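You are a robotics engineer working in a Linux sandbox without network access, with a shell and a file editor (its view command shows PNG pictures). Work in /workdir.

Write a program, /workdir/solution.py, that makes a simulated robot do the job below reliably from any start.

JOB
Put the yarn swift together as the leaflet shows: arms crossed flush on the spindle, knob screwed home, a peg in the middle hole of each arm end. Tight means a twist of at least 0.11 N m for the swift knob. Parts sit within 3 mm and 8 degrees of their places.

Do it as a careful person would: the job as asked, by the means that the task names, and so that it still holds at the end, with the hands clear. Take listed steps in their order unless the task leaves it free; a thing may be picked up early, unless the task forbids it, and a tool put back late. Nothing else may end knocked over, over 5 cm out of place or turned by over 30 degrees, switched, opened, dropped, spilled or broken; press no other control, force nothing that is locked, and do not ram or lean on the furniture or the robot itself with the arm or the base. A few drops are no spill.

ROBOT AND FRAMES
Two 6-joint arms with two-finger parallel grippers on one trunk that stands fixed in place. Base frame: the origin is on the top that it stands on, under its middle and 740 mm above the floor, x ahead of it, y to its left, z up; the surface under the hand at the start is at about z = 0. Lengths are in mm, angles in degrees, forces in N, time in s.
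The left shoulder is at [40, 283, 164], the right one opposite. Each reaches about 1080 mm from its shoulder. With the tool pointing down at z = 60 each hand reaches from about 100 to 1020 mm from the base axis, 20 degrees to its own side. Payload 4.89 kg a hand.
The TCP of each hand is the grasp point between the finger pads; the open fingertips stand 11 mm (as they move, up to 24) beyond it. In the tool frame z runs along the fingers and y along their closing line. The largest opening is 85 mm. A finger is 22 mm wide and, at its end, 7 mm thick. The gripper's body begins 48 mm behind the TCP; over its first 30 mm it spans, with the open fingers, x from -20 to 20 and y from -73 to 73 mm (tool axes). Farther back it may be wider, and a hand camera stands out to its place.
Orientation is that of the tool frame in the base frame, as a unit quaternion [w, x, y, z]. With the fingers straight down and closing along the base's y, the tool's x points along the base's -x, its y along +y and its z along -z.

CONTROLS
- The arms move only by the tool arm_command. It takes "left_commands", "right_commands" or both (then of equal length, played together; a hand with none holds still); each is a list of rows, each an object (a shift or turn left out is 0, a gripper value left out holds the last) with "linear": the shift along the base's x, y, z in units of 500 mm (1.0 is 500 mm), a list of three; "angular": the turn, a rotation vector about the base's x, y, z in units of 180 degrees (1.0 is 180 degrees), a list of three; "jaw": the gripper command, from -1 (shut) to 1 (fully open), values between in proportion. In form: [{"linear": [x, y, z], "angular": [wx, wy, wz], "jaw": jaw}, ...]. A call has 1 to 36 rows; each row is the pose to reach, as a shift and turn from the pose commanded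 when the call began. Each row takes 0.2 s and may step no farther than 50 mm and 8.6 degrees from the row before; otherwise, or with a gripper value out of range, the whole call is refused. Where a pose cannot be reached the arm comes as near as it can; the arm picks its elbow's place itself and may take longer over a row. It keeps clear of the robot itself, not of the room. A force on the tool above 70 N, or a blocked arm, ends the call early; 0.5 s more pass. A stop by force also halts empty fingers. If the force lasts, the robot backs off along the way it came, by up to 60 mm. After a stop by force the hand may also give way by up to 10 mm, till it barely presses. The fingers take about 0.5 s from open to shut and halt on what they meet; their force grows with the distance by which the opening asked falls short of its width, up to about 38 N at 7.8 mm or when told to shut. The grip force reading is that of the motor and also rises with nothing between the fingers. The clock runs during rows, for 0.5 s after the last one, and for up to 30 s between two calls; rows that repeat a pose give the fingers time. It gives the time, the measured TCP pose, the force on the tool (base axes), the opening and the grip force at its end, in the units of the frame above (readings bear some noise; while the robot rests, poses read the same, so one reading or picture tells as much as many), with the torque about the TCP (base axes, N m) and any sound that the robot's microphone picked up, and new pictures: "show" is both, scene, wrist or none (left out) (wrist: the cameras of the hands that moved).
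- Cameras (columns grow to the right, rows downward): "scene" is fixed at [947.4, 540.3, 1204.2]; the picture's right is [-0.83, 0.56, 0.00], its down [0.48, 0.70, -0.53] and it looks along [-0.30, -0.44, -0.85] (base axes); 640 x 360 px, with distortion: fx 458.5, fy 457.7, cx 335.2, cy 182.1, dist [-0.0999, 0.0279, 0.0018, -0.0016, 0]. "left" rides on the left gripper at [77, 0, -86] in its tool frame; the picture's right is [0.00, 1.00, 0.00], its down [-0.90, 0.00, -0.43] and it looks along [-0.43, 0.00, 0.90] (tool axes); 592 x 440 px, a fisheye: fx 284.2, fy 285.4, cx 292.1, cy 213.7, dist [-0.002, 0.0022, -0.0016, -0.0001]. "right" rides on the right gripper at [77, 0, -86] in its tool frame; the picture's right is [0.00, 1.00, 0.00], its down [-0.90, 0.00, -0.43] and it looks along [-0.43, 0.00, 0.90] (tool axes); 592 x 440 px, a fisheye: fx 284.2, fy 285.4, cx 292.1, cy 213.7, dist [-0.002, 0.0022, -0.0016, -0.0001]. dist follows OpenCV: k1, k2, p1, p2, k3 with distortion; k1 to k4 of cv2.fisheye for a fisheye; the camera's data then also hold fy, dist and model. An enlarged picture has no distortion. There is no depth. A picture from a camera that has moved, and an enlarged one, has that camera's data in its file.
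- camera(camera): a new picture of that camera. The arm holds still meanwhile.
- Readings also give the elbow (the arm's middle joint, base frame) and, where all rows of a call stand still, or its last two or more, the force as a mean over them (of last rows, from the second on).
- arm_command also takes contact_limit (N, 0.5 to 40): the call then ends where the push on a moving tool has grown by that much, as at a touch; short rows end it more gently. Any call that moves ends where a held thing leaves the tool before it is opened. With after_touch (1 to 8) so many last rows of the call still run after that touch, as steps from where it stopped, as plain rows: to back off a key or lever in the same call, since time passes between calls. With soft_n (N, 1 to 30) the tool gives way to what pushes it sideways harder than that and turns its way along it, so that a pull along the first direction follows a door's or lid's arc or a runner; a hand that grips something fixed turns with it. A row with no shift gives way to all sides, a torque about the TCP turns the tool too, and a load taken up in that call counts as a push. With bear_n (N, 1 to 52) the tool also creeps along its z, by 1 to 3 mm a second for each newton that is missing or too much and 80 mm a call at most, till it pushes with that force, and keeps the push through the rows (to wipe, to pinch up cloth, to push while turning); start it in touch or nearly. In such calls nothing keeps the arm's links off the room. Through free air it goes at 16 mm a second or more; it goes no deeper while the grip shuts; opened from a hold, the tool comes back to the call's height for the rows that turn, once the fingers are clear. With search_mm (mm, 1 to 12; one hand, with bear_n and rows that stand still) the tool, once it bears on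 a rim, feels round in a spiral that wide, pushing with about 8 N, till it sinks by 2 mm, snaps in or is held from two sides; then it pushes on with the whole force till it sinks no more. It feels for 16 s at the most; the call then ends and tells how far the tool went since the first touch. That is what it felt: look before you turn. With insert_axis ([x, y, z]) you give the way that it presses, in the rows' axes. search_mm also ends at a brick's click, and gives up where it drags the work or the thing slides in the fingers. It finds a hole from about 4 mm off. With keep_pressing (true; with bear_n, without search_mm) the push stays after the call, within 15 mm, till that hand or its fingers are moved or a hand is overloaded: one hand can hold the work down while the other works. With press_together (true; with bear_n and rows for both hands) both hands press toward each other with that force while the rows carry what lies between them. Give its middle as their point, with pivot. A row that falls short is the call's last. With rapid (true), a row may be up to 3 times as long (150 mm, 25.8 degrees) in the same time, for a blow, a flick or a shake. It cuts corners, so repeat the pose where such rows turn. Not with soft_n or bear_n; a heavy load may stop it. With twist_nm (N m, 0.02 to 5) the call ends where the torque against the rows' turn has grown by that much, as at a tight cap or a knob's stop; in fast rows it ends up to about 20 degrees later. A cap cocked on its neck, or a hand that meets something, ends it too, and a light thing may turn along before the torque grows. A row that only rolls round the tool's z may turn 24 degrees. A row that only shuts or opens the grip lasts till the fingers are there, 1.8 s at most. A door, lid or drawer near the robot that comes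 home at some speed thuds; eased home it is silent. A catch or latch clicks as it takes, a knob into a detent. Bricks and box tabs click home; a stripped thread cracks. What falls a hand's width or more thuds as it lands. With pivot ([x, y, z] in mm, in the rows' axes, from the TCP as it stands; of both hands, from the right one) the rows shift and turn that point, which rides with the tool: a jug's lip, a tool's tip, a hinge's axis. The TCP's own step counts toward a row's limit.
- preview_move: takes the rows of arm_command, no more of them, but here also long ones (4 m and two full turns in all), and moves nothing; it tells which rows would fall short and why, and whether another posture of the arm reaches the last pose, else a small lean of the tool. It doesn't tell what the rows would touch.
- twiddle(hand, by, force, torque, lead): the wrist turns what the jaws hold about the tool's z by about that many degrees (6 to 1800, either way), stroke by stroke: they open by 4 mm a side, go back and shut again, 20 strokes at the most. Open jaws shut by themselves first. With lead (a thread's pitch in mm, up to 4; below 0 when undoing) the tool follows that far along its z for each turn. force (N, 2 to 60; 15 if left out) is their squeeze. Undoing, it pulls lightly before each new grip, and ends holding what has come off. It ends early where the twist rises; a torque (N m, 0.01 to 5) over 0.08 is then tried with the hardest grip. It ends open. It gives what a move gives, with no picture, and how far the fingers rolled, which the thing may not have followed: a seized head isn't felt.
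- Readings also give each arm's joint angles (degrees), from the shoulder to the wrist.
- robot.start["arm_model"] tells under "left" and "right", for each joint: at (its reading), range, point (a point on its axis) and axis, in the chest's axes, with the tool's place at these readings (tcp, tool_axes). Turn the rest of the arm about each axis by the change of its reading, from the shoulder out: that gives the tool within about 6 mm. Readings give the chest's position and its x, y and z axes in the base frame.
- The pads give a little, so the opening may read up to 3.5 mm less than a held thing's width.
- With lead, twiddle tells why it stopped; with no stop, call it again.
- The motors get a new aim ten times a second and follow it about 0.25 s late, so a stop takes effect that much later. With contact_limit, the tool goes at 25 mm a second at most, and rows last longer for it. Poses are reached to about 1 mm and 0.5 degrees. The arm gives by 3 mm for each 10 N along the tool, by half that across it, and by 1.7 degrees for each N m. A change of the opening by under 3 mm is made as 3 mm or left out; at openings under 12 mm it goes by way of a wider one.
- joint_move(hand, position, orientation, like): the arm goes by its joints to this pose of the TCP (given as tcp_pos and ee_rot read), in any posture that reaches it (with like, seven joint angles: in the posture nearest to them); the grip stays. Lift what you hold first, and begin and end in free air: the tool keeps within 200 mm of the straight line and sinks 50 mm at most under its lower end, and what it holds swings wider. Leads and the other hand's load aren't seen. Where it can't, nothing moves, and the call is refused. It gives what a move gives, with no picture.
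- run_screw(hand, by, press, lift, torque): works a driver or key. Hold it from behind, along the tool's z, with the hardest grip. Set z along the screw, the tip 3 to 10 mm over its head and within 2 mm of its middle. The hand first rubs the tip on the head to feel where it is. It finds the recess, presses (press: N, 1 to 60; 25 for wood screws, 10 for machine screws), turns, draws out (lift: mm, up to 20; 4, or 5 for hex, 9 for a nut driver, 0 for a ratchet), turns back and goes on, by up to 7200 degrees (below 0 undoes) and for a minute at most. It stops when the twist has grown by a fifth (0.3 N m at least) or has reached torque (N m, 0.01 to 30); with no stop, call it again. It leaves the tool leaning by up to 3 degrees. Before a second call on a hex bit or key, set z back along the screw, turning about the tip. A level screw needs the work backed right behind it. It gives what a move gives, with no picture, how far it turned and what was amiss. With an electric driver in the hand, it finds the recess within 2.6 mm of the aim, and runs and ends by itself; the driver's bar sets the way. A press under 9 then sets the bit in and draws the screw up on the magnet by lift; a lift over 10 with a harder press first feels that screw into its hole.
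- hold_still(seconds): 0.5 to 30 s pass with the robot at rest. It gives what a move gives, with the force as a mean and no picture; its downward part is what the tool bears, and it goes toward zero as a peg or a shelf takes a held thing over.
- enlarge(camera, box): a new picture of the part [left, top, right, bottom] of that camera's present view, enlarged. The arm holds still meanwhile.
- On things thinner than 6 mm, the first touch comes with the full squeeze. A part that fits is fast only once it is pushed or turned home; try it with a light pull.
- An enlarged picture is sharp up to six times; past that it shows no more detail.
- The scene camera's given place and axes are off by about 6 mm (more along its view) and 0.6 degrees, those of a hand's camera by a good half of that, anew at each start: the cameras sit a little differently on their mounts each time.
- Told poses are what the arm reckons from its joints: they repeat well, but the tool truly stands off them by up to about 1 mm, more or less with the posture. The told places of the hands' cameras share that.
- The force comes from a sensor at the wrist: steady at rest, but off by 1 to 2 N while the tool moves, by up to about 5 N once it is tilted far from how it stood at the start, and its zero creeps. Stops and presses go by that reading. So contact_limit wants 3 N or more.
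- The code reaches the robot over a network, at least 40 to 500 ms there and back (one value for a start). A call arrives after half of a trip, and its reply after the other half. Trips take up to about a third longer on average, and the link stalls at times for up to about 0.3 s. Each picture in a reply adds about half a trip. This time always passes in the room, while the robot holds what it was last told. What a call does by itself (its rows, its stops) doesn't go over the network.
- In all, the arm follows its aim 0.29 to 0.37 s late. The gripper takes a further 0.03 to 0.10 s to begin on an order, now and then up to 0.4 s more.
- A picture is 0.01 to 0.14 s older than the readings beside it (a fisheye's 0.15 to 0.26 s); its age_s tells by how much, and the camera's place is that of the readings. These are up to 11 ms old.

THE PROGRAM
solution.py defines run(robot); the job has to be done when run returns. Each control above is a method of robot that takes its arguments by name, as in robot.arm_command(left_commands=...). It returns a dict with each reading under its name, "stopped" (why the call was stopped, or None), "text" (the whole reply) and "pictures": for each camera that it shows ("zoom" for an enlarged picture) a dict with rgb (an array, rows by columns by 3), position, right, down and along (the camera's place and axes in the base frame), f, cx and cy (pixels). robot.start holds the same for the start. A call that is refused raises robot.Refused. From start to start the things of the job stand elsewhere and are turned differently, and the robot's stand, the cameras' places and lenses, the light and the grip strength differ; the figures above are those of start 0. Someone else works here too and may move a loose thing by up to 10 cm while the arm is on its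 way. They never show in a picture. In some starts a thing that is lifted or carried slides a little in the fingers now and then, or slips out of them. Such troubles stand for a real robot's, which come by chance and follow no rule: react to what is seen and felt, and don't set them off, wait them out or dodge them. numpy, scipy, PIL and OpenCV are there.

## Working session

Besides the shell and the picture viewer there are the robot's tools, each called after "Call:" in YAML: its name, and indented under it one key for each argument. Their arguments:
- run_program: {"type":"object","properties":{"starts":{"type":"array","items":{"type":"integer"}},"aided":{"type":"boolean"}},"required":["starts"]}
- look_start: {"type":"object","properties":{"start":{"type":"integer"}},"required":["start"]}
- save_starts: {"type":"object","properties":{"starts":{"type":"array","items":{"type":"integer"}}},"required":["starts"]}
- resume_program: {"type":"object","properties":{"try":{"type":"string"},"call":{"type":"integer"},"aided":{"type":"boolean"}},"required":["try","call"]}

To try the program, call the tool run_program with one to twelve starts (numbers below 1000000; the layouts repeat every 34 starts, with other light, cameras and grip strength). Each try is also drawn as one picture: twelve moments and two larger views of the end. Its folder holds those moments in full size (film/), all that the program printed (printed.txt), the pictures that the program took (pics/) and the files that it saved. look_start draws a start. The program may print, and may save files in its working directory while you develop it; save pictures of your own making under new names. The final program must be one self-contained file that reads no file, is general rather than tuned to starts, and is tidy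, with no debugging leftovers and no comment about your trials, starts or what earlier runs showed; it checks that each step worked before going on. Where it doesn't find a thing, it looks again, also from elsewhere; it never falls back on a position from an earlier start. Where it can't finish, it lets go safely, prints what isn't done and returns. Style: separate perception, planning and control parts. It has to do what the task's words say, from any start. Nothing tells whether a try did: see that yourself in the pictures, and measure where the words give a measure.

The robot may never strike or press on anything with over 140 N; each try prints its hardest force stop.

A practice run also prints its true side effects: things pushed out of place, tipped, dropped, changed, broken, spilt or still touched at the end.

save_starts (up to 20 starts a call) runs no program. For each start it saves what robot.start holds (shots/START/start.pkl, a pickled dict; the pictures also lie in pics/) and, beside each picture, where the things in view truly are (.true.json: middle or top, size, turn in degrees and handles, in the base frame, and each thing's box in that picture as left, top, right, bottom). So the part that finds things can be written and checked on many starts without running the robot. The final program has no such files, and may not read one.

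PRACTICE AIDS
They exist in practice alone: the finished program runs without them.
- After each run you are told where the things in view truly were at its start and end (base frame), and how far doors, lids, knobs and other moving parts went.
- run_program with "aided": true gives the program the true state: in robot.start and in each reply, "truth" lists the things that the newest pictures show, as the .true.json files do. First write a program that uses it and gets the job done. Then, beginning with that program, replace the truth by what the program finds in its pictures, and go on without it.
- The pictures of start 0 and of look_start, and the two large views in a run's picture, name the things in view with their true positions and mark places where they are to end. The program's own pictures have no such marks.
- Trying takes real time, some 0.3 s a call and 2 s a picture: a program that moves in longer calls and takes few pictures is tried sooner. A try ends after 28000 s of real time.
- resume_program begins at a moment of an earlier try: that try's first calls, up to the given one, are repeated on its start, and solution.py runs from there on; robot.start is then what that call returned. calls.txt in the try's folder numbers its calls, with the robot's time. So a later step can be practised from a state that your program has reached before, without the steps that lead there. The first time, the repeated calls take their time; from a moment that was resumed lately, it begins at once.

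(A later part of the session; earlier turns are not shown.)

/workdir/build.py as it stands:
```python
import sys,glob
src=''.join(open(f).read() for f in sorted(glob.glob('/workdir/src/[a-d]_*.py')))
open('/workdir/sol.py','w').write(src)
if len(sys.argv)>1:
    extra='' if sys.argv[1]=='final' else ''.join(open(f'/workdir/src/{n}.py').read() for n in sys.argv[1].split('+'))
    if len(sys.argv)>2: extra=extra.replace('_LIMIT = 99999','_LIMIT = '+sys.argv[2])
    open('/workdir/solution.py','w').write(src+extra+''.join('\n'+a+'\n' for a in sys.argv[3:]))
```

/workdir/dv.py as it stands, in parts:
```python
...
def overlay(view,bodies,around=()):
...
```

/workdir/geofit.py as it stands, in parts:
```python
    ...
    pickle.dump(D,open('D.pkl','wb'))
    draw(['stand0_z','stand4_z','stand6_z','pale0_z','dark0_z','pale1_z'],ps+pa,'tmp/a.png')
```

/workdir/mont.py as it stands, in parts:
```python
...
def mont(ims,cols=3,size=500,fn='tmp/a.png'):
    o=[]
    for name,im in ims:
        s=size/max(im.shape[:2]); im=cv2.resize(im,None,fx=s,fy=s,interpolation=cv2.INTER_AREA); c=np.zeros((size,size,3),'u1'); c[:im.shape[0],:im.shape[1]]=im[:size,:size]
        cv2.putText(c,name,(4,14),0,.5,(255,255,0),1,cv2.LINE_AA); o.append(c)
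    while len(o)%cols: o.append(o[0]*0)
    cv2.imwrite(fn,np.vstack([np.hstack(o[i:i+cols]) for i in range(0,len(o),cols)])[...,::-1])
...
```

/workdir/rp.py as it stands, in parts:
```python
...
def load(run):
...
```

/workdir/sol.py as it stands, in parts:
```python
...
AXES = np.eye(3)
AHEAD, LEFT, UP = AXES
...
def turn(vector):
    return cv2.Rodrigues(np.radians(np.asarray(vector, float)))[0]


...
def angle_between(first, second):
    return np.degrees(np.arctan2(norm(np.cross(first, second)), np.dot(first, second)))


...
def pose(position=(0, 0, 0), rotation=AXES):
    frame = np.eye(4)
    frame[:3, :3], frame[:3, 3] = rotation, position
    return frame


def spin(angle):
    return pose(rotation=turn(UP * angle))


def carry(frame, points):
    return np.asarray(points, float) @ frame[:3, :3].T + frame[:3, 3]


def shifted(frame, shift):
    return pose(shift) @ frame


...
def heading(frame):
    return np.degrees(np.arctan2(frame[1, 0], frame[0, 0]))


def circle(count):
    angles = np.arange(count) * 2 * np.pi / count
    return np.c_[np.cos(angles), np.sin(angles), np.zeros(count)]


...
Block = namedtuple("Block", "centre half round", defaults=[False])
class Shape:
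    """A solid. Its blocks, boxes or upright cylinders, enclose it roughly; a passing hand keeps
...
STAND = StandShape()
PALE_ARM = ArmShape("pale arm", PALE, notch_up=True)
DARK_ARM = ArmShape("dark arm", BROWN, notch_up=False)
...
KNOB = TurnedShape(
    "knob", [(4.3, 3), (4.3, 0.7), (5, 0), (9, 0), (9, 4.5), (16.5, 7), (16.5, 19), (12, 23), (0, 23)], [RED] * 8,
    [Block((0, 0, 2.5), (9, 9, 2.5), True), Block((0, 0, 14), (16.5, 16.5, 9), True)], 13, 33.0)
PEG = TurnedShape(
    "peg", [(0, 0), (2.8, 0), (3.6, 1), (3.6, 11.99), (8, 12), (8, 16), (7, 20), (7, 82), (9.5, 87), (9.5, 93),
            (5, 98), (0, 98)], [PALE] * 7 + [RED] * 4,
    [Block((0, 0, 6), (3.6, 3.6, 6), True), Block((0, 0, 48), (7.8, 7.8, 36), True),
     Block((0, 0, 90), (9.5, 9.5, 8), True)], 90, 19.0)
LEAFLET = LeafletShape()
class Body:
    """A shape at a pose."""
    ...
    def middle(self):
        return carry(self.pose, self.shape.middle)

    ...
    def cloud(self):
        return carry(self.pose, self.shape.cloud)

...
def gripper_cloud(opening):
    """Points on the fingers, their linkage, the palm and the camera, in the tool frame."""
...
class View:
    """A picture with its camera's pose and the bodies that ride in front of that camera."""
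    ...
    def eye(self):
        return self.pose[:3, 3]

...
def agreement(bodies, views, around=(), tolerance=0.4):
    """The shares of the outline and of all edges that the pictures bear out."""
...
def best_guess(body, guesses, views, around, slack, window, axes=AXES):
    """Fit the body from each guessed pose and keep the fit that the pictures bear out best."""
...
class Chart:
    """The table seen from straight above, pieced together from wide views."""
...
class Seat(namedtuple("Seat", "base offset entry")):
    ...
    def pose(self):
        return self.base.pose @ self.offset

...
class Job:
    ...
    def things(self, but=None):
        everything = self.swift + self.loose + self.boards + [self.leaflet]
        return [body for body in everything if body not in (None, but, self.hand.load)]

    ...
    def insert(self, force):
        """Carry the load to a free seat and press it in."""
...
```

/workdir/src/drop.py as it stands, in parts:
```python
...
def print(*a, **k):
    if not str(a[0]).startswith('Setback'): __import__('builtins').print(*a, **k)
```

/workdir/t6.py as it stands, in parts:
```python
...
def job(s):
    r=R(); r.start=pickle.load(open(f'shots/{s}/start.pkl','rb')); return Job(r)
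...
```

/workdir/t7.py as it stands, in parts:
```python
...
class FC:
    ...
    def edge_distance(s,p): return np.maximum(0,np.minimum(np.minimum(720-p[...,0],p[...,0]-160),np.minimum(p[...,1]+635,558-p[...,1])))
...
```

```bash
cd /workdir && python3 build.py hook && ls runs | tail -20; ls runs/020_*/cases.pkl; ps aux | grep cases.py | head; cat cases.py; cat rp.py; cat dv.py; cat t7.py; cat tmp/ed.py; nproc; free -g; df -h /workdir | tail -1
```

```text
017_start6
018_start10
018_start3
018_start6
018_start9
019_start0
019_start13
019_start18
019_start22
019_start29
019_start33
019_start7
019_start9
020_start1
020_start13
020_start15
020_start27
020_start30
020_start9
021_start0
agent     3947  0.0  0.0   4324  2684 ?        S    21:10   0:00 grep cases.py
"""python3 cases.py RUN : replay a run with its own solution.py and store the perception cases"""
import sys, importlib.util, pickle, numpy as np
from rp import load, Replay, Stop
run=sys.argv[1]
spec=importlib.util.spec_from_file_location('m',f'runs/{run}/solution.py'); m=importlib.util.module_from_spec(spec); spec.loader.exec_module(m)
L=load(run); R=Replay(L,10**6); out=[]
def pb(b): return (b.shape.name,b.pose.copy(),[(k.centre,k.half) for k in b.shape.blocks] if b.shape.name in('board','gripper') else None)
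def pv(v): return (dict(v.picture,rgb=None),v.pose,[pb(b) for b in v.riders])
job=[None]
_s=m.Job.survey
def survey(self,hand,lookouts):
    job[0]=self; before=[pb(b) for b in self.swift]
    _s(self,hand,lookouts)
    out.append(dict(kind='survey',call=R.i,views=[pv(v) for v in self.chart.views],before=before,things=[pb(b) for b in self.things()],load=self.hand.load and pb(self.hand.load),truth=L[R.i][2]['truth']+L[R.i-2][2].get('truth',[])))
m.Job.survey=survey
_i=m.identify
def identify(part,views,*a):
    c=dict(kind='identify',call=R.i,part=pb(part),views=[pv(v) for v in views],chart=[pv(v) for v in job[0].chart.views],around=[pb(b) for b in job[0].things(but=part)],placed=len(job[0].placed),truth=L[R.i][2]['truth'])
    r=_i(part,views,*a); c.update(ok=r,result=part.pose.copy()); out.append(c)
    for e in L[:max(0,R.i-12)]:
        if isinstance(e[2],dict):
            for p in (e[2].get('pictures') or {}).values():
                if e is not L[0]: p['rgb']=None
    return r
m.identify=identify
try: m.run(R)
except Stop: pass
pickle.dump(out,open(f'runs/{run}/cases.pkl','wb')); print(run,R.i,len(L),len(out))
"""offline replay of a recorded run: job = upto(run, N) gives the Job just after call N"""
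import glob, pickle, os
from dv import *
def load(run):
    L=pickle.load(open(f'runs/{run}/rec.pkl','rb'))
    files=sorted(glob.glob(f'runs/{run}/pics/*.png'),key=lambda f:int(os.path.basename(f).split('_')[0]))
    k=0; files=[f for f in files if not os.path.basename(f).startswith('000')]
    for i,(n,kw,r) in enumerate(L):
        if isinstance(r,dict) and r.get('pictures'):
            for c,p in r['pictures'].items():
                if i==0:
                    g=glob.glob(f'runs/{run}/pics/000_{c}.png'); p['file']=g[0] if g else None
                else: p['file']=files[k]; k+=1; assert c in p['file'],(c,p['file'])
    return L
def pic(L,i,c=None):
    P=L[i][2]['pictures']; p=P[c] if c else next(iter(P.values()))
    if p['rgb'] is None and p['file']: p['rgb']=cv2.imread(p['file'])[...,::-1].copy()
    return p
class Stop(BaseException): pass
class Replay:
    replay=True
    class Refused(Exception): pass
    def __init__(s,L,N):
        s.L,s.N,s.i=L,N,0; s.start=L[0][2]
        for c,p in s.start['pictures'].items():
            pic(L,0,c)
            if p['rgb'] is None: p['rgb']=np.zeros((440,592,3),'u1')
    def __getattr__(s,name):
        def call(**k):
            s.i+=1
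            if s.i>s.N or s.i>=len(s.L): raise Stop
            n,kw,r=s.L[s.i]
            if n!=name: print('diverged at',s.i,n,name); raise Stop
            if isinstance(r,str): raise s.Refused(r)
            if r.get('pictures'): pic(s.L,s.i)
            return r
        return call
def upto(run,N):
    L=load(run); job=Job(Replay(L,N)); job.L=L
    try: job.perform()
    except Stop: pass
    return job
def state(L,i):
    while 'left_tcp_pos' not in L[i][2]: i-=1
    return L[i][2]
def mounts(run):
    out=[]
    for l in open(f'runs/{run}/trace.txt'):
        if 'mount_correction' in l and 'None' not in l:
            v=np.array(l[l.index('[')+1:l.index(']')].split(),float); out.append(pose(v[:3],turn(v[3:])))
    return dict(zip(('left','right'),out))
def view(run,L,i):
    h=L[i][1]['camera']; st=state(L,i); p=pic(L,i)
    return View(p,camera_pose(p)@mounts(run).get(h,np.eye(4)),[Body(gripper_shape(st[h+'_width']),tool(st,h))])
def show(L,idx,cols=3,size=420): mont([(str(i),pic(L,i)['rgb']) for i in idx],cols,size)
def tr(L,i,key=''):
    return [(t['name'].replace('swift ',''),t['centre'],t['yaw'],t['tilt']) for t in L[i][2].get('truth',[]) if key in t['name']]
import os; os.system('python3 /workdir/build.py')
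import pickle, time, json, sys, numpy as np, cv2
import sol as S
from sol import *
from mont import mont
np.set_printoptions(precision=2,suppress=True,linewidth=170)
def log(r): return {l[0]:l for l in pickle.load(open(f'runs/{r}/log.pkl','rb'))}
def tool(st,h):
    q=st[h+'_ee_rot']; return pose(st[h+'_tcp_pos'],Rotation.from_quat([*q[1:],q[0]]).as_matrix())
def mkview(l,mount=np.eye(4)):
    _,h,st,p=l
    return View(p,camera_pose(p)@mount,[Body(gripper_shape(st[h+'_width']),tool(st,h))])
def overlay(view,bodies,around=()):
    im=view.picture['rgb'].copy(); k=1 if not view.fisheye else 2
    if k>1: im=cv2.resize(im,None,fx=k,fy=k)
    s=sight(bodies,view,around)
    if len(s.points):
        f=edge_offsets(view,s,.4)[1]
        for u,o,g in zip(s.pixels,s.outline,f):
            u=(u+.5)*k-.5
            cv2.circle(im,(int(u[0]*16),int(u[1]*16)),22,((0,255,0) if o else (0,255,255)) if g else (255,0,255),-1,cv2.LINE_AA,4)
    return im
def ps(b):
    T=b.pose if hasattr(b,'pose') else b
    return f'{T[:3,3].round(2)} h{heading(T):.1f} tilt{swing(UP,T[:3,2])[:2].round(1)}'
def ms(m): return f'(o{m.outline:.2f} e{m.edges:.2f} n{m.count})'
from t6 import *
import time
class FC:
    GRID=Chart.GRID
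    def edge_distance(s,p): return np.maximum(0,np.minimum(np.minimum(720-p[...,0],p[...,0]-160),np.minimum(p[...,1]+635,558-p[...,1])))
def world(s):
    J=job(s); T=[t for k in range(s,140,34) if os.path.exists(f'shots/{k}') for t in truth(k)]
    seen=set(); J.chart=FC()
    for t in T:
        n,c,y=t['name'],np.array(t['centre'],float),t['yaw']; key=(n,tuple((c//15).tolist()) if n=='swift peg' else 0)
        if key in seen: continue
        seen.add(key)
        if 'leaflet' in n: J.leaflet=Body(LEAFLET,pose((*c[:2],0))@spin(y-90)@pose((96,0,0)))
        elif 'board' in n: J.boards.append(Body(Shape('board',[Block(UP*9,np.array(t['size'])/2)]),pose((*c[:2],0))@spin(y)))
        elif 'stand' in n: J.stand=Body(STAND,pose((*c[:2],0))@spin(y))
        elif n=='pale arm': J.loose.append(Body(PALE_ARM,pose(c)@spin(y)))
        elif n=='dark arm': J.loose.append(Body(DARK_ARM,pose(c)@spin(y)))
        elif n=='swift knob': J.loose.append(Body(KNOB,pose(c-[0,0,11.5])))
        elif n=='swift peg': J.loose.append(Body(PEG,pose(c-[0,0,49])))
    J.leaflet=J.leaflet or Body(LEAFLET,pose((256,0,0)))
    return J
def put(h,tool,w):
    j=h.linkage.solve(tool,1.0); full=np.array(h.readings[h.side+'_joint angles']); full[h.linkage.used]=j
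    h.readings.update({h.side+'_tcp_pos':tool[:3,3],h.side+'_ee_rot':np.roll(Rotation.from_matrix(tool[:3,:3]).as_quat(),1),h.side+'_joint angles':full,h.side+'_width':w})
    if h.load: h.load.pose=tool@h.grip
def grab(J,part):
    g=plan_grasp(part,J.hand_choice(),J.things(but=part)); J.hand=h=g.hand; put(h,g.tool,g.width); h.load=part; h.grip=inv(g.tool)@part.pose
    old=J.leaflet.pose; J.leaflet.pose=nudged(J.leaflet,h); put(h,backed(g.tool,22),g.width)
    return g,norm(old[:3,3]-J.leaflet.position)
if __name__=='__main__':
  for s in range(34):
    J=world(s); out=[]
    for shape in ARMS:
        part=[b for b in J.loose if b.shape is shape][0]
        g,push=grab(J,part); h=J.hand
        seat=plan_mount(h,free_seats(shape,J.stand,J.placed),J.things())
        r=route(h,shifted(seat.pose,UP*(seat.entry+(28 if shape is DARK_ARM else 18)))@inv(h.grip),J.things(),25)
        out.append(f'{shape.name[:4]} {h.side[0]} push{push:.0f} z{max(p[2,3] for p in r):.0f} a{wrapped(heading(seat.pose)-heading(J.stand.pose),90):.0f}')
        part.pose=seat.pose; h.load=None; J.placed.append(part); J.loose.remove(part)
    print(s,*out,sep=' | ')
import re
def sub(fn, a, b, count=1):
    s=open(fn).read()
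    assert s.count(a)>=1, (fn, a[:60])
    assert count!=1 or s.count(a)==1, ('multi', fn, a[:60])
    open(fn,'w').write(s.replace(a,b))
def between(fn, start, end, new):
    s=open(fn).read()
    assert s.count(start)==1, ('start', s.count(start), start)
    i=s.index(start); j=s.index(end, i+len(start)) if end else len(s)
    open(fn,'w').write(s[:i]+new+s[j:])
A,B,C,D,H=['/workdir/src/'+n for n in ('a_model.py','b_see.py','c_plan.py','d_ctl.py','hook.py')]
2
               total        used        free      shared  buff/cache   available
Mem:               3           0           2           0           0           3
Swap:              0           0           0
/dev/vda        252G  2.5G   79G   4% /ls: cannot access 'runs/020_*/cases.pkl': No such file or directory
```

```bash
cd /workdir && cat src/probe.py; ls runs/021_start0; head -c 2500 runs/021_start0/printed.txt; cat t6.py; sleep 300; ls runs/020_*/cases.pkl
```

```text
import pickle
def run(robot):
    job = Job(robot); rng = np.random.default_rng(1); out = []
    for i in range(700):
        hand = job.hands[i % 2]
        p = np.array([rng.uniform(260, 520), rng.uniform(-250, 560), rng.uniform(20, 200)]) * hand.mirror
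        az = rng.uniform(0, 2 * np.pi)
        tool = pose(p, turn(np.array([np.cos(az), np.sin(az), 0]) * rng.uniform(0, 70)) @ turn(UP * rng.uniform(-170, 170)) @ TOOL_DOWN)
        j = hand.linkage.solve(tool)
        if j is None: continue
        try: poses = route(hand, tool, [], 150.0)
        except Setback: continue
        poses = poses[2::3] + poses[-1:]
        steps = [difference(f, hand.pose) for f in poses]
        rows = [{"linear": list(s[:3] / 500), "angular": list(s[3:] / 180)} for s in steps]
        try: r = robot.preview_move(**{f"{hand.side}_commands": rows})
        except robot.Refused as e: r = {'text': 'REFUSED ' + str(e)}
        out.append((hand.side, poses, j, r))
    pickle.dump(out, open('probe.pkl', 'wb')); print(len(out), out[0][3])
calls.txt
film
film.png
pics
printed.txt
probe.pkl
solution.py
606 {'stopped': None, 'text': 'every row is in reach', 'every row is in reach': '', 'truth': [{'name': 'swift stand', 'centre': [483.0, -63.0, 31.0], 'size': [220.0, 220.0, 62.0], 'yaw': -79.0, 'tilt': 0, 'foot_top_z': [0.0, 62.0]}, {'name': 'pale arm', 'centre': [494.0, -302.0, 27.0], 'size': [360.0, 28.0, 18.0], 'yaw': 173.0, 'tilt': 0, 'foot_top_z': [18.0, 36.0]}, {'name': 'dark arm', 'centre': [494.0, -431.0, 22.0], 'size': [360.0, 28.0, 18.0], 'yaw': 2.0, 'tilt': 18, 'foot_top_z': [0.0, 43.0]}, {'name': 'swift peg', 'centre': [436.0, 209.0, 55.0], 'size': [19.0, 19.0, 98.0], 'yaw': 100.0, 'tilt': 0, 'foot_top_z': [6.0, 104.0]}, {'name': 'swift peg', 'centre': [423.0, 287.0, 55.0], 'size': [19.0, 19.0, 98.0], 'yaw': 100.0, 'tilt': 0, 'foot_top_z': [6.0, 104.0]}, {'name': 'swift peg', 'centre': [510.0, 221.0, 55.0], 'size': [19.0, 19.0, 98.0], 'yaw': 100.0, 'tilt': 0, 'foot_top_z': [6.0, 104.0]}, {'name': 'swift peg', 'centre': [497.0, 300.0, 55.0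], 'size': [19.0, 19.0, 98.0], 'yaw': 100.0, 'tilt': 0, 'foot_top_z': [6.0, 104.0]}, {'name': 'swift knob', 'centre': [612.0, 253.0, 30.0], 'size': [33.0, 33.0, 23.0], 'yaw': 134.0, 'tilt': 0, 'foot_top_z': [18.0, 41.0]}, {'name': 'swift peg board', 'centre': [503.0, 260.0, 9.0], 'size': [160.0, 240.0, 18.0], 'yaw': 100.0, 'tilt': 0, 'foot_top_z': [0.0, 18.0]}, {'name': 'swift arm board', 'centre': [490.0, -337.0, 9.0], 'size': [150.0, 330.0, 18.0], 'yaw': 83.0, 'tilt': 0, 'foot_top_z': [0.0, 18.0]}, {'name': 'swift leaflet', 'centre': [201.0, 14.0, 133.0], 'size': [420.0, 193.0, 265.0], 'yaw': 90.0, 'tilt': 0, 'foot_top_z': [0.0, 265.0]}], 'pictures': {}}
from dv import *
def truth(s):
    T={}
    for c in ['scene','left','right']:
        for t in json.load(open(f'shots/{s}/pics/000_{c}.true.json'))['things']: T[(t['name'],tuple(t['centre']))]=t
    return list(T.values())
class R: pass
def job(s):
    r=R(); r.start=pickle.load(open(f'shots/{s}/start.pkl','rb')); return Job(r)
def pen(hand,p,leaf,yaws=(0,90,-90,170)):
    best=None
    for yaw in yaws:
        j=hand.linkage.solve(pose(p)@spin(yaw)@pose(rotation=TOOL_DOWN))
        if j is None: continue
        sp=hand.linkage.spheres(j); d=leaf.distance(sp[:,:3])-sp[:,3]
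        lean=angle_between(sp[3,:3]-sp[0,:3],UP)
        if best is None or d.min()>best[0]: best=(d.min(),lean,d.argmin())
    return best
if __name__=='__main__':
  for s in range(34):
    J=job(s); T=truth(s); lf=[t for k in range(s,140,34) if os.path.exists(f'shots/{k}') for t in truth(k) if 'leaflet' in t['name']]
    if not lf: print(s,'no leaflet'); continue
    lf=lf[0]
    leaf=Body(LEAFLET,pose((*lf['centre'][:2],0))@spin(lf['yaw']-90)@pose((96,0,0)))
    out=[]
    for t in T:
        n=t['name']; c=np.array(t['centre'],float)
        pts={'pale arm':[c+[dx,0,19] for dx in(-31,31)],'dark arm':[c+[dx,0,19] for dx in(-31,31)],'swift knob':[c+[0,0,20]],'swift peg':[c+[0,0,42]],'swift stand':[c+[0,0,29]]}.get(n)
        if pts is None: continue
        res=[max([r for r in (pen(h,p,leaf) for p in pts) if r],default=None) for h in J.hands]
        if max(r[0] for r in res if r)<3:
            out.append(n.replace('swift ','')[:5]+' '+' '.join('-' if r is None else f'{h}{r[0]:.0f}/{r[1]:.0f}°/{r[2]}' for h,r in zip('LR',res)))
    if out: print(s,[int(x) for x in lf['centre'][:2]],'; '.join(out))ls: cannot access 'runs/020_*/cases.pkl': No such file or directory
```

```bash
cd /workdir && ls runs; cat sm.py; for r in runs/01[4-9]_* runs/020_*; do echo "$r $(grep -c 'slipped' $r/printed.txt) $(grep -h '^! ' $r/trace.txt | grep -i 'slipped' | grep -c 'mount:')  $(tail -2 $r/printed.txt | tr '\n' ' ' | cut -c1-120)"; done
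```

```text
002_start1
004_start4
005_start2
006_start2
007_start2
008_start2
009_start2
010_start2
011_start29
011_start7
011_start9
012_start7
012_start9
015_start2
016_start2
016_start3
017_start10
017_start3
017_start5
017_start6
018_start10
018_start3
018_start6
018_start9
019_start0
019_start13
019_start18
019_start22
019_start29
019_start33
019_start7
019_start9
020_start1
020_start13
020_start15
020_start27
020_start30
020_start9
021_start0
import sys,glob,re
for d in sorted(glob.glob(f'runs/{sys.argv[1]}*')):
    out=[];n=0;last=None
    for l in open(d+'/trace.txt'):
        l=l.rstrip()
        m=re.match(r'#(\d+)',l)
        if m: n=m[1]
        if l.startswith('> mount'): out.append(f'[{n}]{l[8:12]}')
        elif l.startswith('!'):
            t=l.split(': ',1)[1][:60]
            if t!=last: out.append(f'!{n} {t};')
            last=t
        elif l.startswith('> put_down'): out.append(f'put{n}')
        elif 'leaflet_drift' in l: out.append('drift'+l.split(':')[1])
        elif l.startswith('DROP'): pass
        elif 'plan_push' in l: out.append(f'push{n}')
        elif 'went' in l: out.append('S' if 'sank' in l else 's')
        if m: last=None
    print(d[5:],' '.join(out))
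runs/015_start2 1 0  dark arm: the dark arm does not go in The swift is put together. 
runs/016_start2 0 0  limit real 206s cpu 12s calls 83 
runs/016_start3 0 0  limit real 194s cpu 10s calls 83 
runs/017_start10 0 0  limit real 344s cpu 70s calls 101 
runs/017_start3 0 0  limit real 316s cpu 38s calls 101 
runs/017_start5 0 0  limit real 349s cpu 34s calls 101 
runs/017_start6 0 0  limit real 322s cpu 16s calls 101 
runs/018_start10 0 0  The swift is put together. real 1311s cpu 48s calls 330 
runs/018_start3 0 0  limit real 1192s cpu 49s calls 331 
runs/018_start6 0 0  limit real 1370s cpu 50s calls 331 
runs/018_start9 0 0  limit real 1288s cpu 53s calls 331 
runs/019_start0 0 0  The swift is put together. real 1050s cpu 70s calls 330  
runs/019_start13 1 1  Not done: dark arm, knob, peg, peg, peg, peg real 734s cpu 94s calls 236  
runs/019_start18 0 0  The swift is put together. real 1022s cpu 66s calls 342  
runs/019_start22 1 1  The swift is put together. real 1216s cpu 96s calls 396  
runs/019_start29 0 0  The swift is put together. real 1183s cpu 75s calls 357  
runs/019_start33 1 1  Not done: peg, peg real 1324s cpu 115s calls 431  
runs/019_start7 0 0  The swift is put together. real 1265s cpu 86s calls 399  
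runs/019_start9 0 0  Not done: dark arm, knob, peg, peg, peg, peg real 894s cpu 63s calls 325 ['0.0] the right upper arm leant on something, 
runs/020_start1 0 1  Not done: peg real 2494s cpu 224s calls 1163  
runs/020_start13 0 3  Not done: peg, peg, peg real 2459s cpu 220s calls 997 ['-70.0] the right forearm leant on something, up to 61 N ches', '
runs/020_start15 0 0  Not done: pale arm, dark arm, knob, peg, peg, peg, peg real 1215s cpu 116s calls 327  
runs/020_start27 0 0  Not done: knob, peg, peg, peg, peg real 1645s cpu 163s calls 573 ['0.0] the right upper arm leant on something, up to 6 
runs/020_start30 0 0  The swift is put together. real 3061s cpu 418s calls 1063  
runs/020_start9 0 0  Not done: peg real 3284s cpu 490s calls 1302 ['0.0] the right upper arm leant on something, up to 4 N chest'] grep: runs/015_start2/trace.txt: No such file or directory
```

```bash
cd /workdir && sleep 420; cat tmp/c1.txt tmp/c2.txt; ls runs/020_*/cases.pkl; ps aux | grep cases.py | head -4; python3 sm.py 020
```

```text
Not done: peg
020_start9 1301 1302 146
Not done: pale arm, dark arm, knob, peg, peg, peg, peg
020_start15 326 327 62
Not done: knob, peg, peg, peg, peg
020_start27 572 573 77
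The swift is put together.
020_start30 1062 1063 87
Not done: peg, peg, peg
020_start13 996 997 85
Not done: peg
020_start1 1162 1163 90
runs/020_start1/cases.pkl
runs/020_start13/cases.pkl
runs/020_start15/cases.pkl
runs/020_start27/cases.pkl
runs/020_start30/cases.pkl
runs/020_start9/cases.pkl
agent     4252  0.0  0.0   4324  2680 ?        S    21:24   0:00 grep cases.py
020_start1 [28]pale !48 dropped; [49]pale !69 dropped; [70]pale [102]dark !123 dropped; [124]dark !140 the dark arm slipped out of the fingers; [142]dark !162 dropped; [163]dark S [194]knob !215 dropped; [216]knob !240 dropped; [241]knob put258 [266]knob put283 [290]knob drift [-4.  0.] [403]peg !424 dropped; [424]peg !444 dropped; [445]peg [480]peg !499 dropped; [500]peg put518 [526]peg !547 dropped; [548]peg [578]peg put595 [603]peg !614 the peg is no longer where it was; [615]peg put632 [640]peg put657 [666]peg !687 dropped; [688]peg put706 [713]peg !733 dropped; [734]peg [767]peg put784 [791]peg put808 [815]peg put832 [839]peg put856 [864]peg put881 [889]peg put906 [914]peg put931 [939]peg put956 [963]peg put980 [988]peg put1005 [1013]peg put1030 [1038]peg put1055 [1063]peg put1080 [1088]peg put1105 [1113]peg put1130 [1137]peg put1154
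020_start13 [28]pale !48 dropped; [49]pale !69 dropped; [70]pale [102]dark !122 dropped; [123]dark !144 dropped; [145]dark put163 [171]dark !187 the dark arm slipped out of the fingers; [189]dark !208 the dark arm slipped out of the fingers; [210]dark S [241]knob !252 the knob is no longer where it was; [253]knob put270 [278]knob !298 dropped; [299]knob put316 [323]knob put340 [349]knob !369 dropped; [370]knob put387 [395]knob put412 [420]knob drift [14.9 -4. ] [554]peg !574 dropped; [575]peg put592 [599]peg put617 [624]peg !645 dropped; [646]peg put663 [671]peg put689 [696]peg [726]peg !735 there is no room to take the peg; [735]peg !743 there is no room to take the peg; [743]peg !751 there is no room to take the peg; [751]peg put768 [775]peg put792 [799]peg put816 [824]peg !844 dropped; [845]peg !854 there is no room to take the peg; [854]peg put871 [876]peg !892 the peg slipped out of the fingers; [894]peg !902 there is no room to take the peg; [903]peg put920 [928]peg !940 the fingers met something on their way to the peg; [941]peg !949 there is no room to take the peg; [949]peg put966 [974]peg !994 dropped;
020_start15 [28]pale !49 dropped; [50]pale put68 !70 the right arm fell short of its aim; put70 !71 the right arm fell short of its aim; put71 !72 the right arm fell short of its aim; !73 the right arm fell short of its aim; [73]pale !91 no pale arm was found; [91]pale !109 no pale arm was found; [109]pale !127 no pale arm was found; [127]pale !145 no pale arm was found; [145]pale !163 no pale arm was found; [163]pale !181 no pale arm was found; [181]pale !199 no pale arm was found; [199]pale !217 no pale arm was found; [217]pale !235 no pale arm was found; [235]pale !253 no pale arm was found; [253]pale !271 no pale arm was found; [271]pale !289 no pale arm was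 found; [289]pale !307 no pale arm was found; [307]pale !325 no pale arm was found;
020_start27 [28]pale !49 dropped; [50]pale put69 [78]pale !98 dropped; [99]pale S [139]dark !159 dropped; [159]dark !179 dropped; [179]dark put197 [202]dark put221 [230]dark [263]knob !284 dropped; [285]knob put302 [310]knob !330 dropped; [331]knob put352 !353 the left arm fell short of its aim; put353 !354 the left arm fell short of its aim; put354 !355 the left arm fell short of its aim; !356 the left arm fell short of its aim; [356]knob !373 no knob was found; [373]knob !391 no knob was found; [391]knob !409 no knob was found; [409]knob !427 no knob was found; [427]knob !445 no knob was found; [445]knob !463 no knob was found; [463]knob !481 no knob was found; [481]knob !499 no knob was found; [499]knob !517 no knob was found; [517]knob !535 no knob was found; [535]knob !553 no knob was found; [553]knob !571 no knob was found;
020_start30 [28]pale !49 dropped; [50]pale !71 dropped; [72]pale S [105]dark !126 dropped; [127]dark put146 [155]dark !163 there is no room to take the dark arm; [163]dark put181 [190]dark !211 dropped; [212]dark S [246]knob put265 !265 there is no room to put the knob down; put265 put265 [268]knob put291 !291 there is no room to put the knob down; put291 put291 [294]knob put313 !313 there is no room to put the knob down; put313 put313 [316]knob put339 !339 there is no room to put the knob down; put339 put339 [342]knob put361 !361 there is no room to put the knob down; put361 put361 [364]knob put387 !387 there is no room to put the knob down; put387 put387 [390]knob put409 [416]knob !438 dropped; [439]knob !452 the knob is no longer where it was; [453]knob put476 [484]knob !506 dropped; [507]knob put527 [534]knob put561 [569]knob put598 [607]knob S drift [ 0.3 -0.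 ] [738]peg !759 dropped; [759]peg put776 [785]peg !806 dropped; [807]peg [844]peg !863 dropped; [863]peg !884 dropped; [885]peg [909]peg !930 dropped; [931]peg !951 dropped; [952]peg put970 [977]peg [1007]peg !1028 dropped; [1029]peg drift [ 0.6 -0. ]
020_start9 [28]pale !51 dropped; [52]pale !74 dropped; [75]pale [114]dark !137 dropped; [137]dark put155 [163]dark !171 there is no room to take the dark arm; [171]dark !181 the dark arm is no longer where it was; [182]dark !192 the dark arm is no longer where it was; [193]dark put219 [228]dark put246 [255]dark put273 [283]dark !304 dropped; [304]dark put330 [339]dark S [372]knob !393 dropped; [394]knob put415 [422]knob !442 dropped; [443]knob put460 !460 there is no room to put the knob down; put460 put460 [463]knob put480 !480 there is no room to put the knob down; put480 put480 [483]knob put500 !500 there is no room to put the knob down; put500 put500 [503]knob put520 !520 there is no room to put the knob down; put520 put520 [523]knob put540 [546]knob put563 !564 the left arm fell short of its aim; put564 [572]knob drift [72.7 18. ] drift [72.7 18. ] push712 drift [-7.8  4. ] [722]peg !741 dropped; [741]peg !760 dropped; [761]peg !790 the peg does not sit home; [791]peg [820]peg !839 dropped; [840]peg !859 dropped; [860]peg !901 the peg does not sit home; [902]peg [940]peg !959 dropped; [960]peg !983 dropped; [984]peg [1013]peg !1030 no peg was found; [1030]peg !1048 no peg was found; [1048]peg !1066 no peg was found; [1066]peg !1084 no peg was found; [1084]peg !1102 no peg was found; [1102]peg !1120 no peg was found; [1120]peg !1138 no peg was found; [1138]peg !1156 no peg was found; [1156]peg !1174 no peg was found; [1174]peg !1192 no peg was found; [1192]peg !1210 no peg was found; [1210]peg !1228 no peg was found; [1228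]peg !1246 no peg was found; [1246]peg !1264 no peg was found; [1264]peg !1282 no peg was found; [1282]peg !1300 no peg was found;
```

```bash
cd /workdir && cat > cs.py <<'E'
"""loader for runs/*/cases.pkl"""
from t7 import *
SH={s.name:s for s in (STAND,PALE_ARM,DARK_ARM,KNOB,PEG,LEAFLET)}
def ub(b):
    n,T,bl=b
    return Body(SH[n] if bl is None else Shape(n,[Block(c,h) for c,h in bl]),T.copy())
def uv(v):
    p,T,r=v
    return View(dict(p,rgb=cv2.imread(p['file'])[...,::-1].copy()),T,[ub(b) for b in r])
def cases(pat='020',kind='identify'):
    import glob
    for f in sorted(glob.glob(f'runs/{pat}*/cases.pkl')):
        run=f.split('/')[1]
        for c in pickle.load(open(f,'rb')):
            if c['kind']==kind: c['run']=run; c['start']=int(run.split('start')[1]); yield c
def cworld(c,chart=True):
    J=job(c['start']%34); J.chart=Chart([uv(v) for v in c['chart']]) if chart else FC()
    A=[ub(b) for b in c['around']]
    J.stand=A[0]; J.placed=A[1:1+c['placed']]; rest=A[1+c['placed']:]
    J.boards=[b for b in rest if b.shape.name=='board']; J.leaflet=next((b for b in rest if b.shape is LEAFLET),None)
    J.loose=[b for b in rest if b not in J.boards and b is not J.leaflet]
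    part=Body(SH[c['part'][0]],c['result'].copy()); J.loose.append(part)
    return J,part
def draw(J,extra=(),tools=(),fn='tmp/a.png',k=0.9,save=True):
    im=np.full((int(760*k),int(1400*k),3),255,'u1')
    def px(p): p=np.atleast_2d(p); return np.c_[(700-p[:,1])*k,(860-p[:,0])*k].astype(int)
    g=Chart.GRID[::2,::2].reshape(-1,2)@AXES[:2]
    for u in px(g[J.chart.edge_distance(g)>0]): cv2.circle(im,tuple(map(int,u)),1,(230,210,200),-1)
    for b in J.things()+list(extra):
        col={'board':(80,160,80),'stand':(90,90,90),'pale arm':(60,190,220),'dark arm':(30,60,120),'knob':(0,0,255),'peg':(0,120,255),'leaflet':(160,160,160)}[b.shape.name]
        if b.shape is LEAFLET: cv2.polylines(im,[px(carry(b.pose,[(0,-210,0),(0,210,0),(-193,210,0),(-193,-210,0)]))],True,col,2); continue
        for bl in b.shape.blocks:
            pts=carry(b.pose,bl.centre+bl.half*np.array(list(product((-1,1),repeat=3))))
            cv2.polylines(im,[cv2.convexHull(px(pts))],True,col,1)
        if b.shape is PEG: cv2.circle(im,tuple(map(int,px(b.middle)[0])),6,(0,0,255),-1)
    for t in tools:
        for u in px(carry(t,gripper_cloud(30))): cv2.circle(im,tuple(map(int,u)),1,(200,0,200),-1)
    if save: cv2.imwrite(fn,im)
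    return im
E
cat > tmp/x1.py <<'E'
import sys; sys.path.insert(0,'/workdir')
from cs import *
for c in cases():
    n=c['part'][0]; T=c['result']; b=Body(SH[n],T); tilt=angle_between(b.axis,UP)
    if not c['ok']: print(c['run'][4:],c['call'],n,'NOT OK',b.middle.round()); continue
    cen=b.cloud.min(0)/2+b.cloud.max(0)/2
    ts=[t for t in c['truth'] if n in t['name'] and 'board' not in t['name']]
    if not ts: print(c['run'][4:],c['call'],n,'no truth',cen.round()); continue
    t=min(ts,key=lambda t:norm(np.array(t['centre'])-cen))
    d=cen-t['centre']
    bad=norm(d)>4 or abs(tilt-t['tilt'])>5
    if tilt>4 or bad: print(c['run'][9:],c['call'],n,cen.round().astype(int),f'tilt{tilt:.0f}', f"BAD true {t['centre']} {t['tilt']}" if bad else '')
E
python3 tmp/x1.py
```

```text
1 36 pale arm [ 484 -271   24] tilt15 
1 132 dark arm [ 516 -170   46] tilt6 
1 150 dark arm [ 518 -172   46] tilt6 
1 171 dark arm [ 518 -173   46] tilt6 
1 249 knob [550  12  61] tilt180 
1 274 knob [ 400 -126   17] tilt90 
1 432 peg [ 451 -161    8] tilt89 
1 454 peg [ 466 -113   10] tilt91 
1 509 peg [447  72   8] tilt90 
1 534 peg [426  80   8] tilt89 
1 586 peg [ 343 -174    7] tilt88 
1 612 peg [ 387 -159    9] tilt89 
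1 623 peg [ 448 -233   10] tilt89 
1 648 peg [ 379 -224   10] tilt89 
1 697 peg [ 379 -220   11] tilt89 
1 721 peg [390  14  36] tilt50 
1 742 peg [440  47   8] tilt89 
1 775 peg [ 378 -220    9] tilt89 
1 799 peg [ 379 -220    8] tilt89 
1 823 peg [ 379 -220    9] tilt90 
1 847 peg [ 379 -220   10] tilt89 
1 872 peg [ 379 -220    9] tilt90 
1 897 peg [ 379 -220    9] tilt89 
1 922 peg [ 378 -219    9] tilt90 
1 947 peg [ 379 -220    9] tilt89 
1 971 peg [ 379 -220    8] tilt90 
1 996 peg [ 379 -220    9] tilt89 
1 1021 peg [ 379 -220   10] tilt89 
1 1046 peg [ 378 -201    9] tilt89 
1 1071 peg [ 378 -201    9] tilt90 
1 1096 peg [ 379 -200    9] tilt90 
1 1121 peg [ 379 -200    9] tilt90 
1 1145 peg [ 379 -200    9] tilt90 
13 57 pale arm [ 499 -183   29] tilt6 
13 78 pale arm [ 501 -171   30] tilt6 
13 153 dark arm [ 506 -295   26] tilt97 BAD true [506.0, -295.0, 32.0] 90
13 218 dark arm [ 484 -179   44] tilt12 
13 307 knob [499 329  29] tilt178 
13 331 knob [398 405  16] tilt90 
start13 378 knob no truth [412.  55.  12.]
13 403 knob [381  82  16] tilt90 
13 583 peg [ 358 -106    9] tilt89 
13 608 peg [419  70   9] tilt89 
13 654 peg [420  71   9] tilt89 
13 680 peg [419  70  10] tilt89 
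13 735 peg [ 426 -144   10] tilt89 
13 743 peg [ 427 -143    7] tilt88 
13 751 peg [ 427 -143    8] tilt88 
13 759 peg [419  71   9] tilt89 
13 783 peg [419  71  10] tilt89 
13 807 peg [420  70   8] tilt90 
13 854 peg [ 426 -144   10] tilt89 
13 862 peg [476 111  10] tilt92 
13 884 peg [479  75   9] tilt88 
13 902 peg [ 427 -144   10] tilt89 
13 911 peg [472  63   8] tilt88 
13 936 peg [339 -38  10] tilt89 
13 949 peg [ 427 -144    8] tilt88 
13 957 peg [339 -38   9] tilt89 
13 982 peg [479  75  10] tilt89 
15 58 pale arm [ 532 -108   28] tilt173 
27 58 pale arm [ 479 -191   16] tilt80 BAD true [480.0, -192.0, 14.0] 90
27 187 dark arm [ 458 -448   27] tilt174 BAD true [458.0, -448.0, 27.0] 180
27 211 dark arm [ 339 -356   27] tilt89 BAD true [338.0, -356.0, 32.0] 90
27 293 knob [515  76  16] tilt90 
27 343 knob [315 173  11] tilt180 
30 36 pale arm [ 500 -234   25] tilt20 
30 135 dark arm [ 501 -193    9] tilt179 
30 163 dark arm [ 482 -286  -35] tilt80 BAD true [472.0, -280.0, 32.0] 90
30 171 dark arm [ 471 -280   31] tilt90 
30 517 knob [607 149  12] tilt180 
30 552 knob [580 278  34] tilt90 
30 588 knob [580 259  35] tilt90 
30 767 peg [535 129   9] tilt89 
30 793 peg [ 426 -119   10] tilt89 
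30 815 peg [ 388 -134    9] tilt89 
30 872 peg [445 265  56] tilt16 
30 961 peg [343 151   8] tilt89 
30 1015 peg [ 399 -110    9] tilt89 
9 145 dark arm [ 534 -257   20] tilt176 
9 171 dark arm [ 463 -489    6] tilt160 BAD true [452.0, -484.0, 32.0] 90
9 179 dark arm [ 456 -482    8] tilt94 BAD true [452.0, -484.0, 32.0] 90
9 190 dark arm [ 463 -491   10] tilt161 BAD true [452.0, -484.0, 32.0] 90
start9 201 dark arm NOT OK [ 437. -480.   -6.]
9 209 dark arm [ 451 -484   30] tilt90 
9 236 dark arm [ 451 -460   27] tilt180 
9 263 dark arm [ 366 -466   32] tilt90 
start9 312 dark arm NOT OK [ 451. -470.    9.]
9 320 dark arm [ 429 -444   32] tilt91 
9 406 knob [581 -11  15] tilt43 
start9 451 knob no truth [454.   7.  11.]
start9 471 knob no truth [444.   8.  11.]
start9 491 knob no truth [435.  11.  12.]
9 511 knob [427  15  11] tilt180 
start9 531 knob no truth [419.  18.  11.]
9 554 knob [363  19  16] tilt90 
9 749 peg [434  33  10] tilt89 
9 769 peg [433  27   9] tilt89 
9 910 peg [ 625 -157   88] tilt5 
9 992 peg [449 171  27] tilt89 
```

```bash
cd /workdir && cat > tmp/x2.py <<'E'
import sys; sys.path.insert(0,'/workdir')
from cs import *
ims=[]
for c in cases():
    if (c['start'],c['call']) in ((9,171),(30,163),(27,58)):
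        V=[uv(v) for v in c['views']]; b=Body(SH[c['part'][0]],c['result'])
        print(c['start'],ps(c['part'][1]),ps(b),[v.eye.round() for v in V],[t for t in c['truth'] if c['part'][0] in t['name']])
        ims+=[(str(c['start']),overlay(v,[b])) for v in V]
mont(ims,3,520)
E
python3 tmp/x2.py
```

```text
27 [ 477.9  -188.73   17.51] h19.1 tilt[ 0.2 -0.6] [ 479.26 -190.53   15.88] h19.0 tilt[-75.9 -26.2] [array([ 425., -247.,  293.]), array([ 426., -136.,  293.])] [{'name': 'pale arm', 'centre': [480.0, -192.0, 14.0], 'size': [360.0, 28.0, 18.0], 'yaw': -161.0, 'tilt': 90, 'foot_top_z': [0.0, 28.0]}]
30 [ 477.14 -293.42   13.42] h86.4 tilt[ 0. -0.] [ 481.55 -285.52  -34.53] h86.2 tilt[ -5.  -80.2] [array([ 427., -240.,  290.]), array([ 427., -349.,  289.])] [{'name': 'dark arm', 'centre': [472.0, -280.0, 32.0], 'size': [360.0, 28.0, 18.0], 'yaw': -94.0, 'tilt': 90, 'foot_top_z': [18.0, 46.0]}]
9 [ 451.91 -509.12   -1.88] h-63.3 tilt[-0.7 -0.3] [ 463.32 -488.95    5.88] h-63.9 tilt[-64.7 146.2] [array([ 394., -453.,  298.]), array([ 395., -563.,  298.])] [{'name': 'dark arm', 'centre': [452.0, -484.0, 32.0], 'size': [360.0, 28.0, 18.0], 'yaw': 117.0, 'tilt': 90, 'foot_top_z': [18.0, 46.0]}]
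```

View /workdir/tmp/a.png

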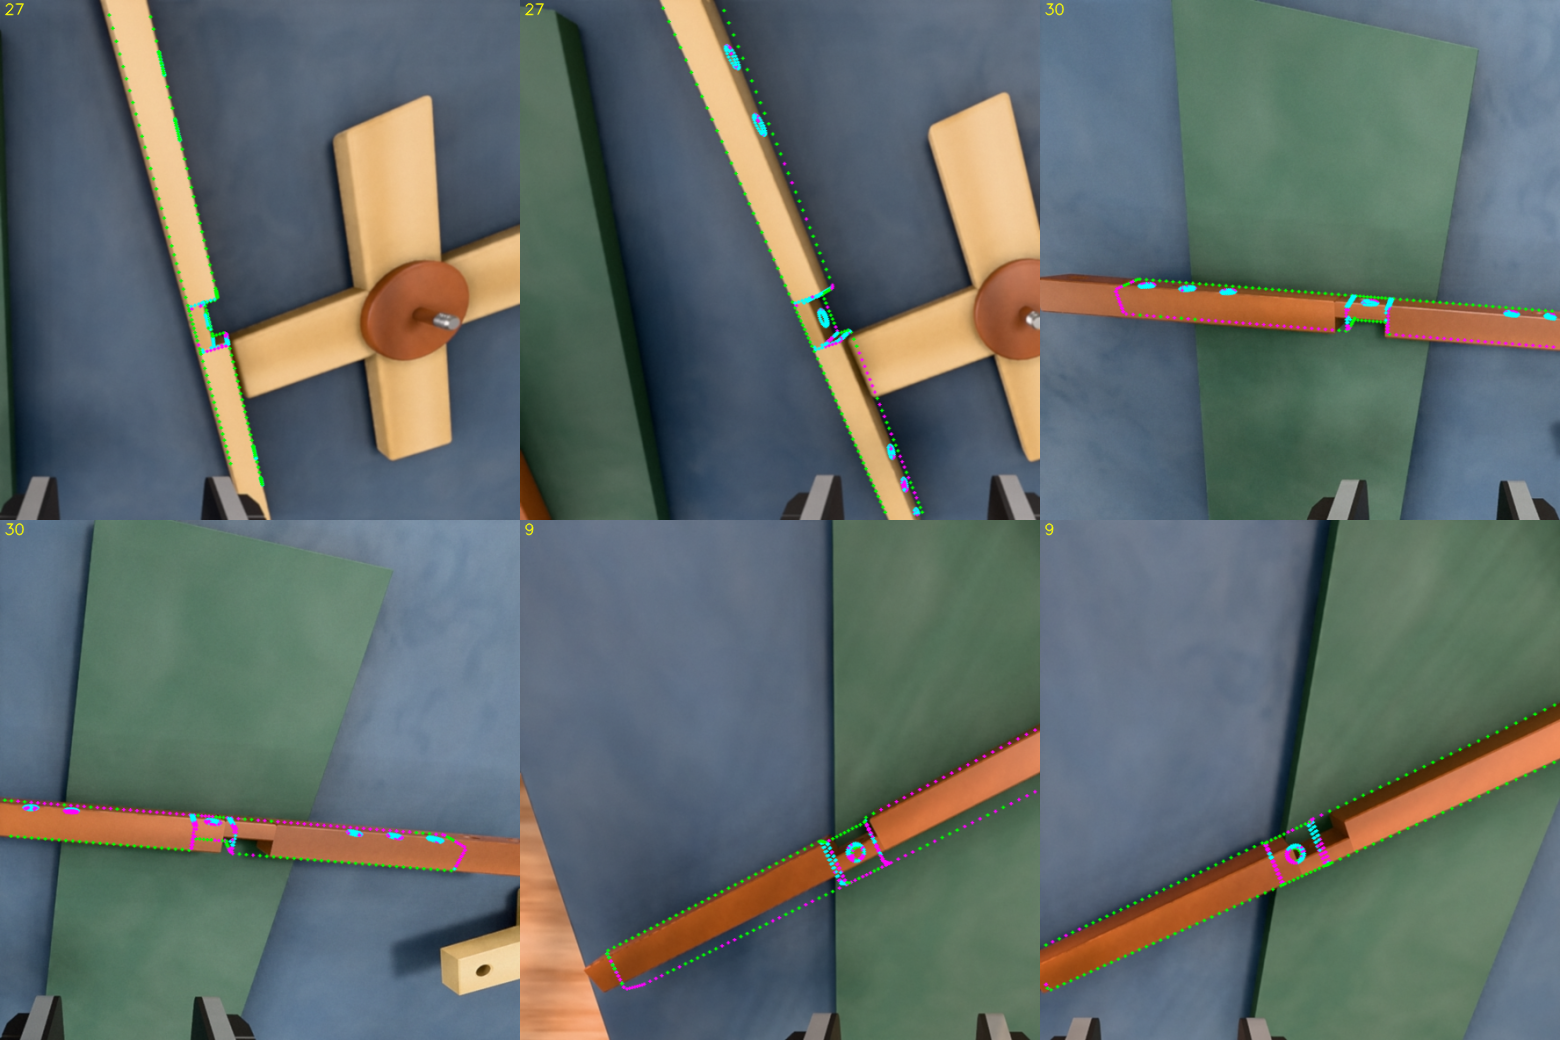

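```bash
cd /workdir && cat > tmp/x3.py <<'E'
import sys; sys.path.insert(0,'/workdir')
from cs import *
def rolled(frame, angle): return frame @ pose(rotation=turn(AHEAD*angle))
def ident(part, views, wide, around, mode):
    axes = part.pose[:3,:3]
    level = pose(part.position*[1,1,0]) @ spin(heading(part.pose))
    guesses = [part.pose] + [rolled(shifted(level, UP*z), roll) for z in (12, 30, 48) for roll in (0, 45, 90)]
    best_guess(part, guesses, views + wide*(mode&1), around, (20,20,15,0.1,5,5), 14, axes)
    mid=part.pose
    guesses = [rolled(part.pose, roll) for roll in sorted(range(-180,180,15), key=abs)]
    return best_guess(part, guesses, views+wide*(mode>>1), around, (8,5,5,8,2,2), 5, axes), mid
for c in cases():
    n=c['part'][0]
    if 'arm' not in n: continue
    t=[t for t in c['truth'] if n in t['name']][0]
    if t['tilt']<30 and len(sys.argv)<2: continue
    V=[uv(v) for v in c['views']]; W=[uv(v) for v in c['chart']]; A=[ub(b) for b in c['around']]
    out=[]
    for mode in (0,1,3):
        b=ub(c['part']); t0=time.time(); ok,mid=ident(b,V,W,A,mode); m=agreement([b],V,A)
        out.append(f"{int(ok)} {(b.position-t['centre']).round()} t{angle_between(b.axis,UP):.0f} {ms(m)} {time.time()-t0:.0f}s")
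    print(c['start'],c['call'],t['tilt'],' | '.join(out),flush=True)
E
python3 tmp/x3.py
```

```text
13 153 90 1 [-1.  0.  1.] t90 (o0.90 e0.81 n602) 6s | 1 [-1.  0.  1.] t90 (o0.91 e0.81 n600) 8s | 1 [-1.  0.  1.] t90 (o0.90 e0.81 n600) 5s
15 58 174 1 [-0.  0.  0.] t173 (o0.99 e0.94 n593) 5s | 1 [-0.  0.  0.] t173 (o0.99 e0.94 n593) 7s | 1 [-0.  0.  1.] t173 (o0.99 e0.94 n593) 10s
27 58 90 1 [ 0. -0.  1.] t91 (o0.96 e0.85 n662) 4s | 1 [ 0. -0.  1.] t91 (o0.96 e0.86 n662) 6s | 1 [-0. -1.  1.] t91 (o0.96 e0.85 n663) 12s
27 187 180 1 [-0.  0. -1.] t175 (o0.94 e0.95 n607) 7s | 1 [-0.  0. -1.] t175 (o0.94 e0.95 n607) 9s | 1 [-0. -1. -1.] t171 (o0.94 e0.96 n608) 14s
27 211 90 1 [-1.  0.  1.] t86 (o0.89 e0.86 n873) 7s | 1 [-1.  0.  1.] t86 (o0.90 e0.86 n872) 8s | 1 [-1.  0.  1.] t85 (o0.88 e0.85 n870) 11s
30 135 180 1 [-0. -0. -0.] t180 (o0.99 e0.93 n574) 4s | 1 [-0. -0. -0.] t179 (o0.99 e0.93 n575) 5s | 1 [-0. -0.  1.] t179 (o0.99 e0.90 n575) 8s
30 163 90 1 [-1. -0. -1.] t90 (o0.96 e0.83 n740) 6s | 1 [-1. -0. -0.] t90 (o0.96 e0.84 n735) 9s | 1 [-1. -0. -1.] t90 (o0.78 e0.81 n504) 5s
30 171 90 1 [-1.  0.  1.] t90 (o0.82 e0.86 n552) 1s | 1 [-1.  0.  1.] t90 (o0.82 e0.86 n552) 3s | 1 [-1.  0.  1.] t90 (o0.82 e0.86 n552) 3s
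9 145 176 1 [-1. -1. -0.] t175 (o0.98 e0.94 n670) 5s | 1 [-1. -1.  0.] t176 (o0.98 e0.92 n669) 7s | 1 [-1. -1.  1.] t177 (o0.98 e0.92 n665) 10s
9 171 90 1 [ 12. -27.  -0.] t90 (o0.68 e0.67 n777) 6s | 1 [-1. -1.  0.] t90 (o0.90 e0.89 n527) 9s | 1 [-2. -1.  2.] t89 (o0.90 e0.88 n527) 13s
9 179 90 1 [-1. -1.  1.] t90 (o0.87 e0.92 n543) 4s | 1 [-1. -1.  1.] t90 (o0.87 e0.92 n543) 6s | 1 [-1. -1.  1.] t90 (o0.87 e0.88 n543) 10s
9 190 90 1 [ 14. -25.  -1.] t80 (o0.75 e0.68 n546) 6s | 1 [-1. -1.  1.] t90 (o0.90 e0.88 n527) 9s | 1 [-2. -1.  3.] t90 (o0.90 e0.87 n526) 13s
9 201 90 1 [-1. -1.  0.] t90 (o0.87 e0.89 n543) 5s | 1 [-1. -1.  0.] t90 (o0.87 e0.89 n543) 7s | 1 [-1. -1.  1.] t90 (o0.87 e0.87 n541) 10s
9 209 90 1 [ 1. -0. -0.] t81 (o0.93 e0.90 n675) 6s | 1 [-1. -0. -0.] t90 (o0.78 e0.84 n820) 9s | 1 [-2. -1.  3.] t90 (o0.78 e0.83 n806) 5s
9 236 180 1 [-0. -1.  0.] t180 (o0.99 e0.90 n572) 6s | 1 [-0. -1.  0.] t180 (o0.99 e0.89 n572) 8s | 1 [-1. -1.  1.] t179 (o0.99 e0.92 n571) 12s
9 263 90 1 [-0. -0.  1.] t90 (o0.98 e0.96 n720) 5s | 1 [-0. -0.  1.] t90 (o0.98 e0.95 n720) 7s | 1 [-0. -0.  1.] t90 (o0.80 e0.81 n530) 4s
9 312 90 1 [ 26. -12.  -0.] t91 (o0.81 e0.76 n594) 4s | 1 [-0. -0.  0.] t90 (o0.97 e0.92 n606) 6s | 1 [-1.  0.  1.] t91 (o0.94 e0.90 n602) 8s
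9 320 90 1 [-0. -0.  1.] t90 (o0.98 e0.95 n611) 6s | 1 [-0. -0.  1.] t91 (o0.98 e0.95 n610) 8s | 1 [-1. -0.  1.] t90 (o0.98 e0.94 n605) 13s
```

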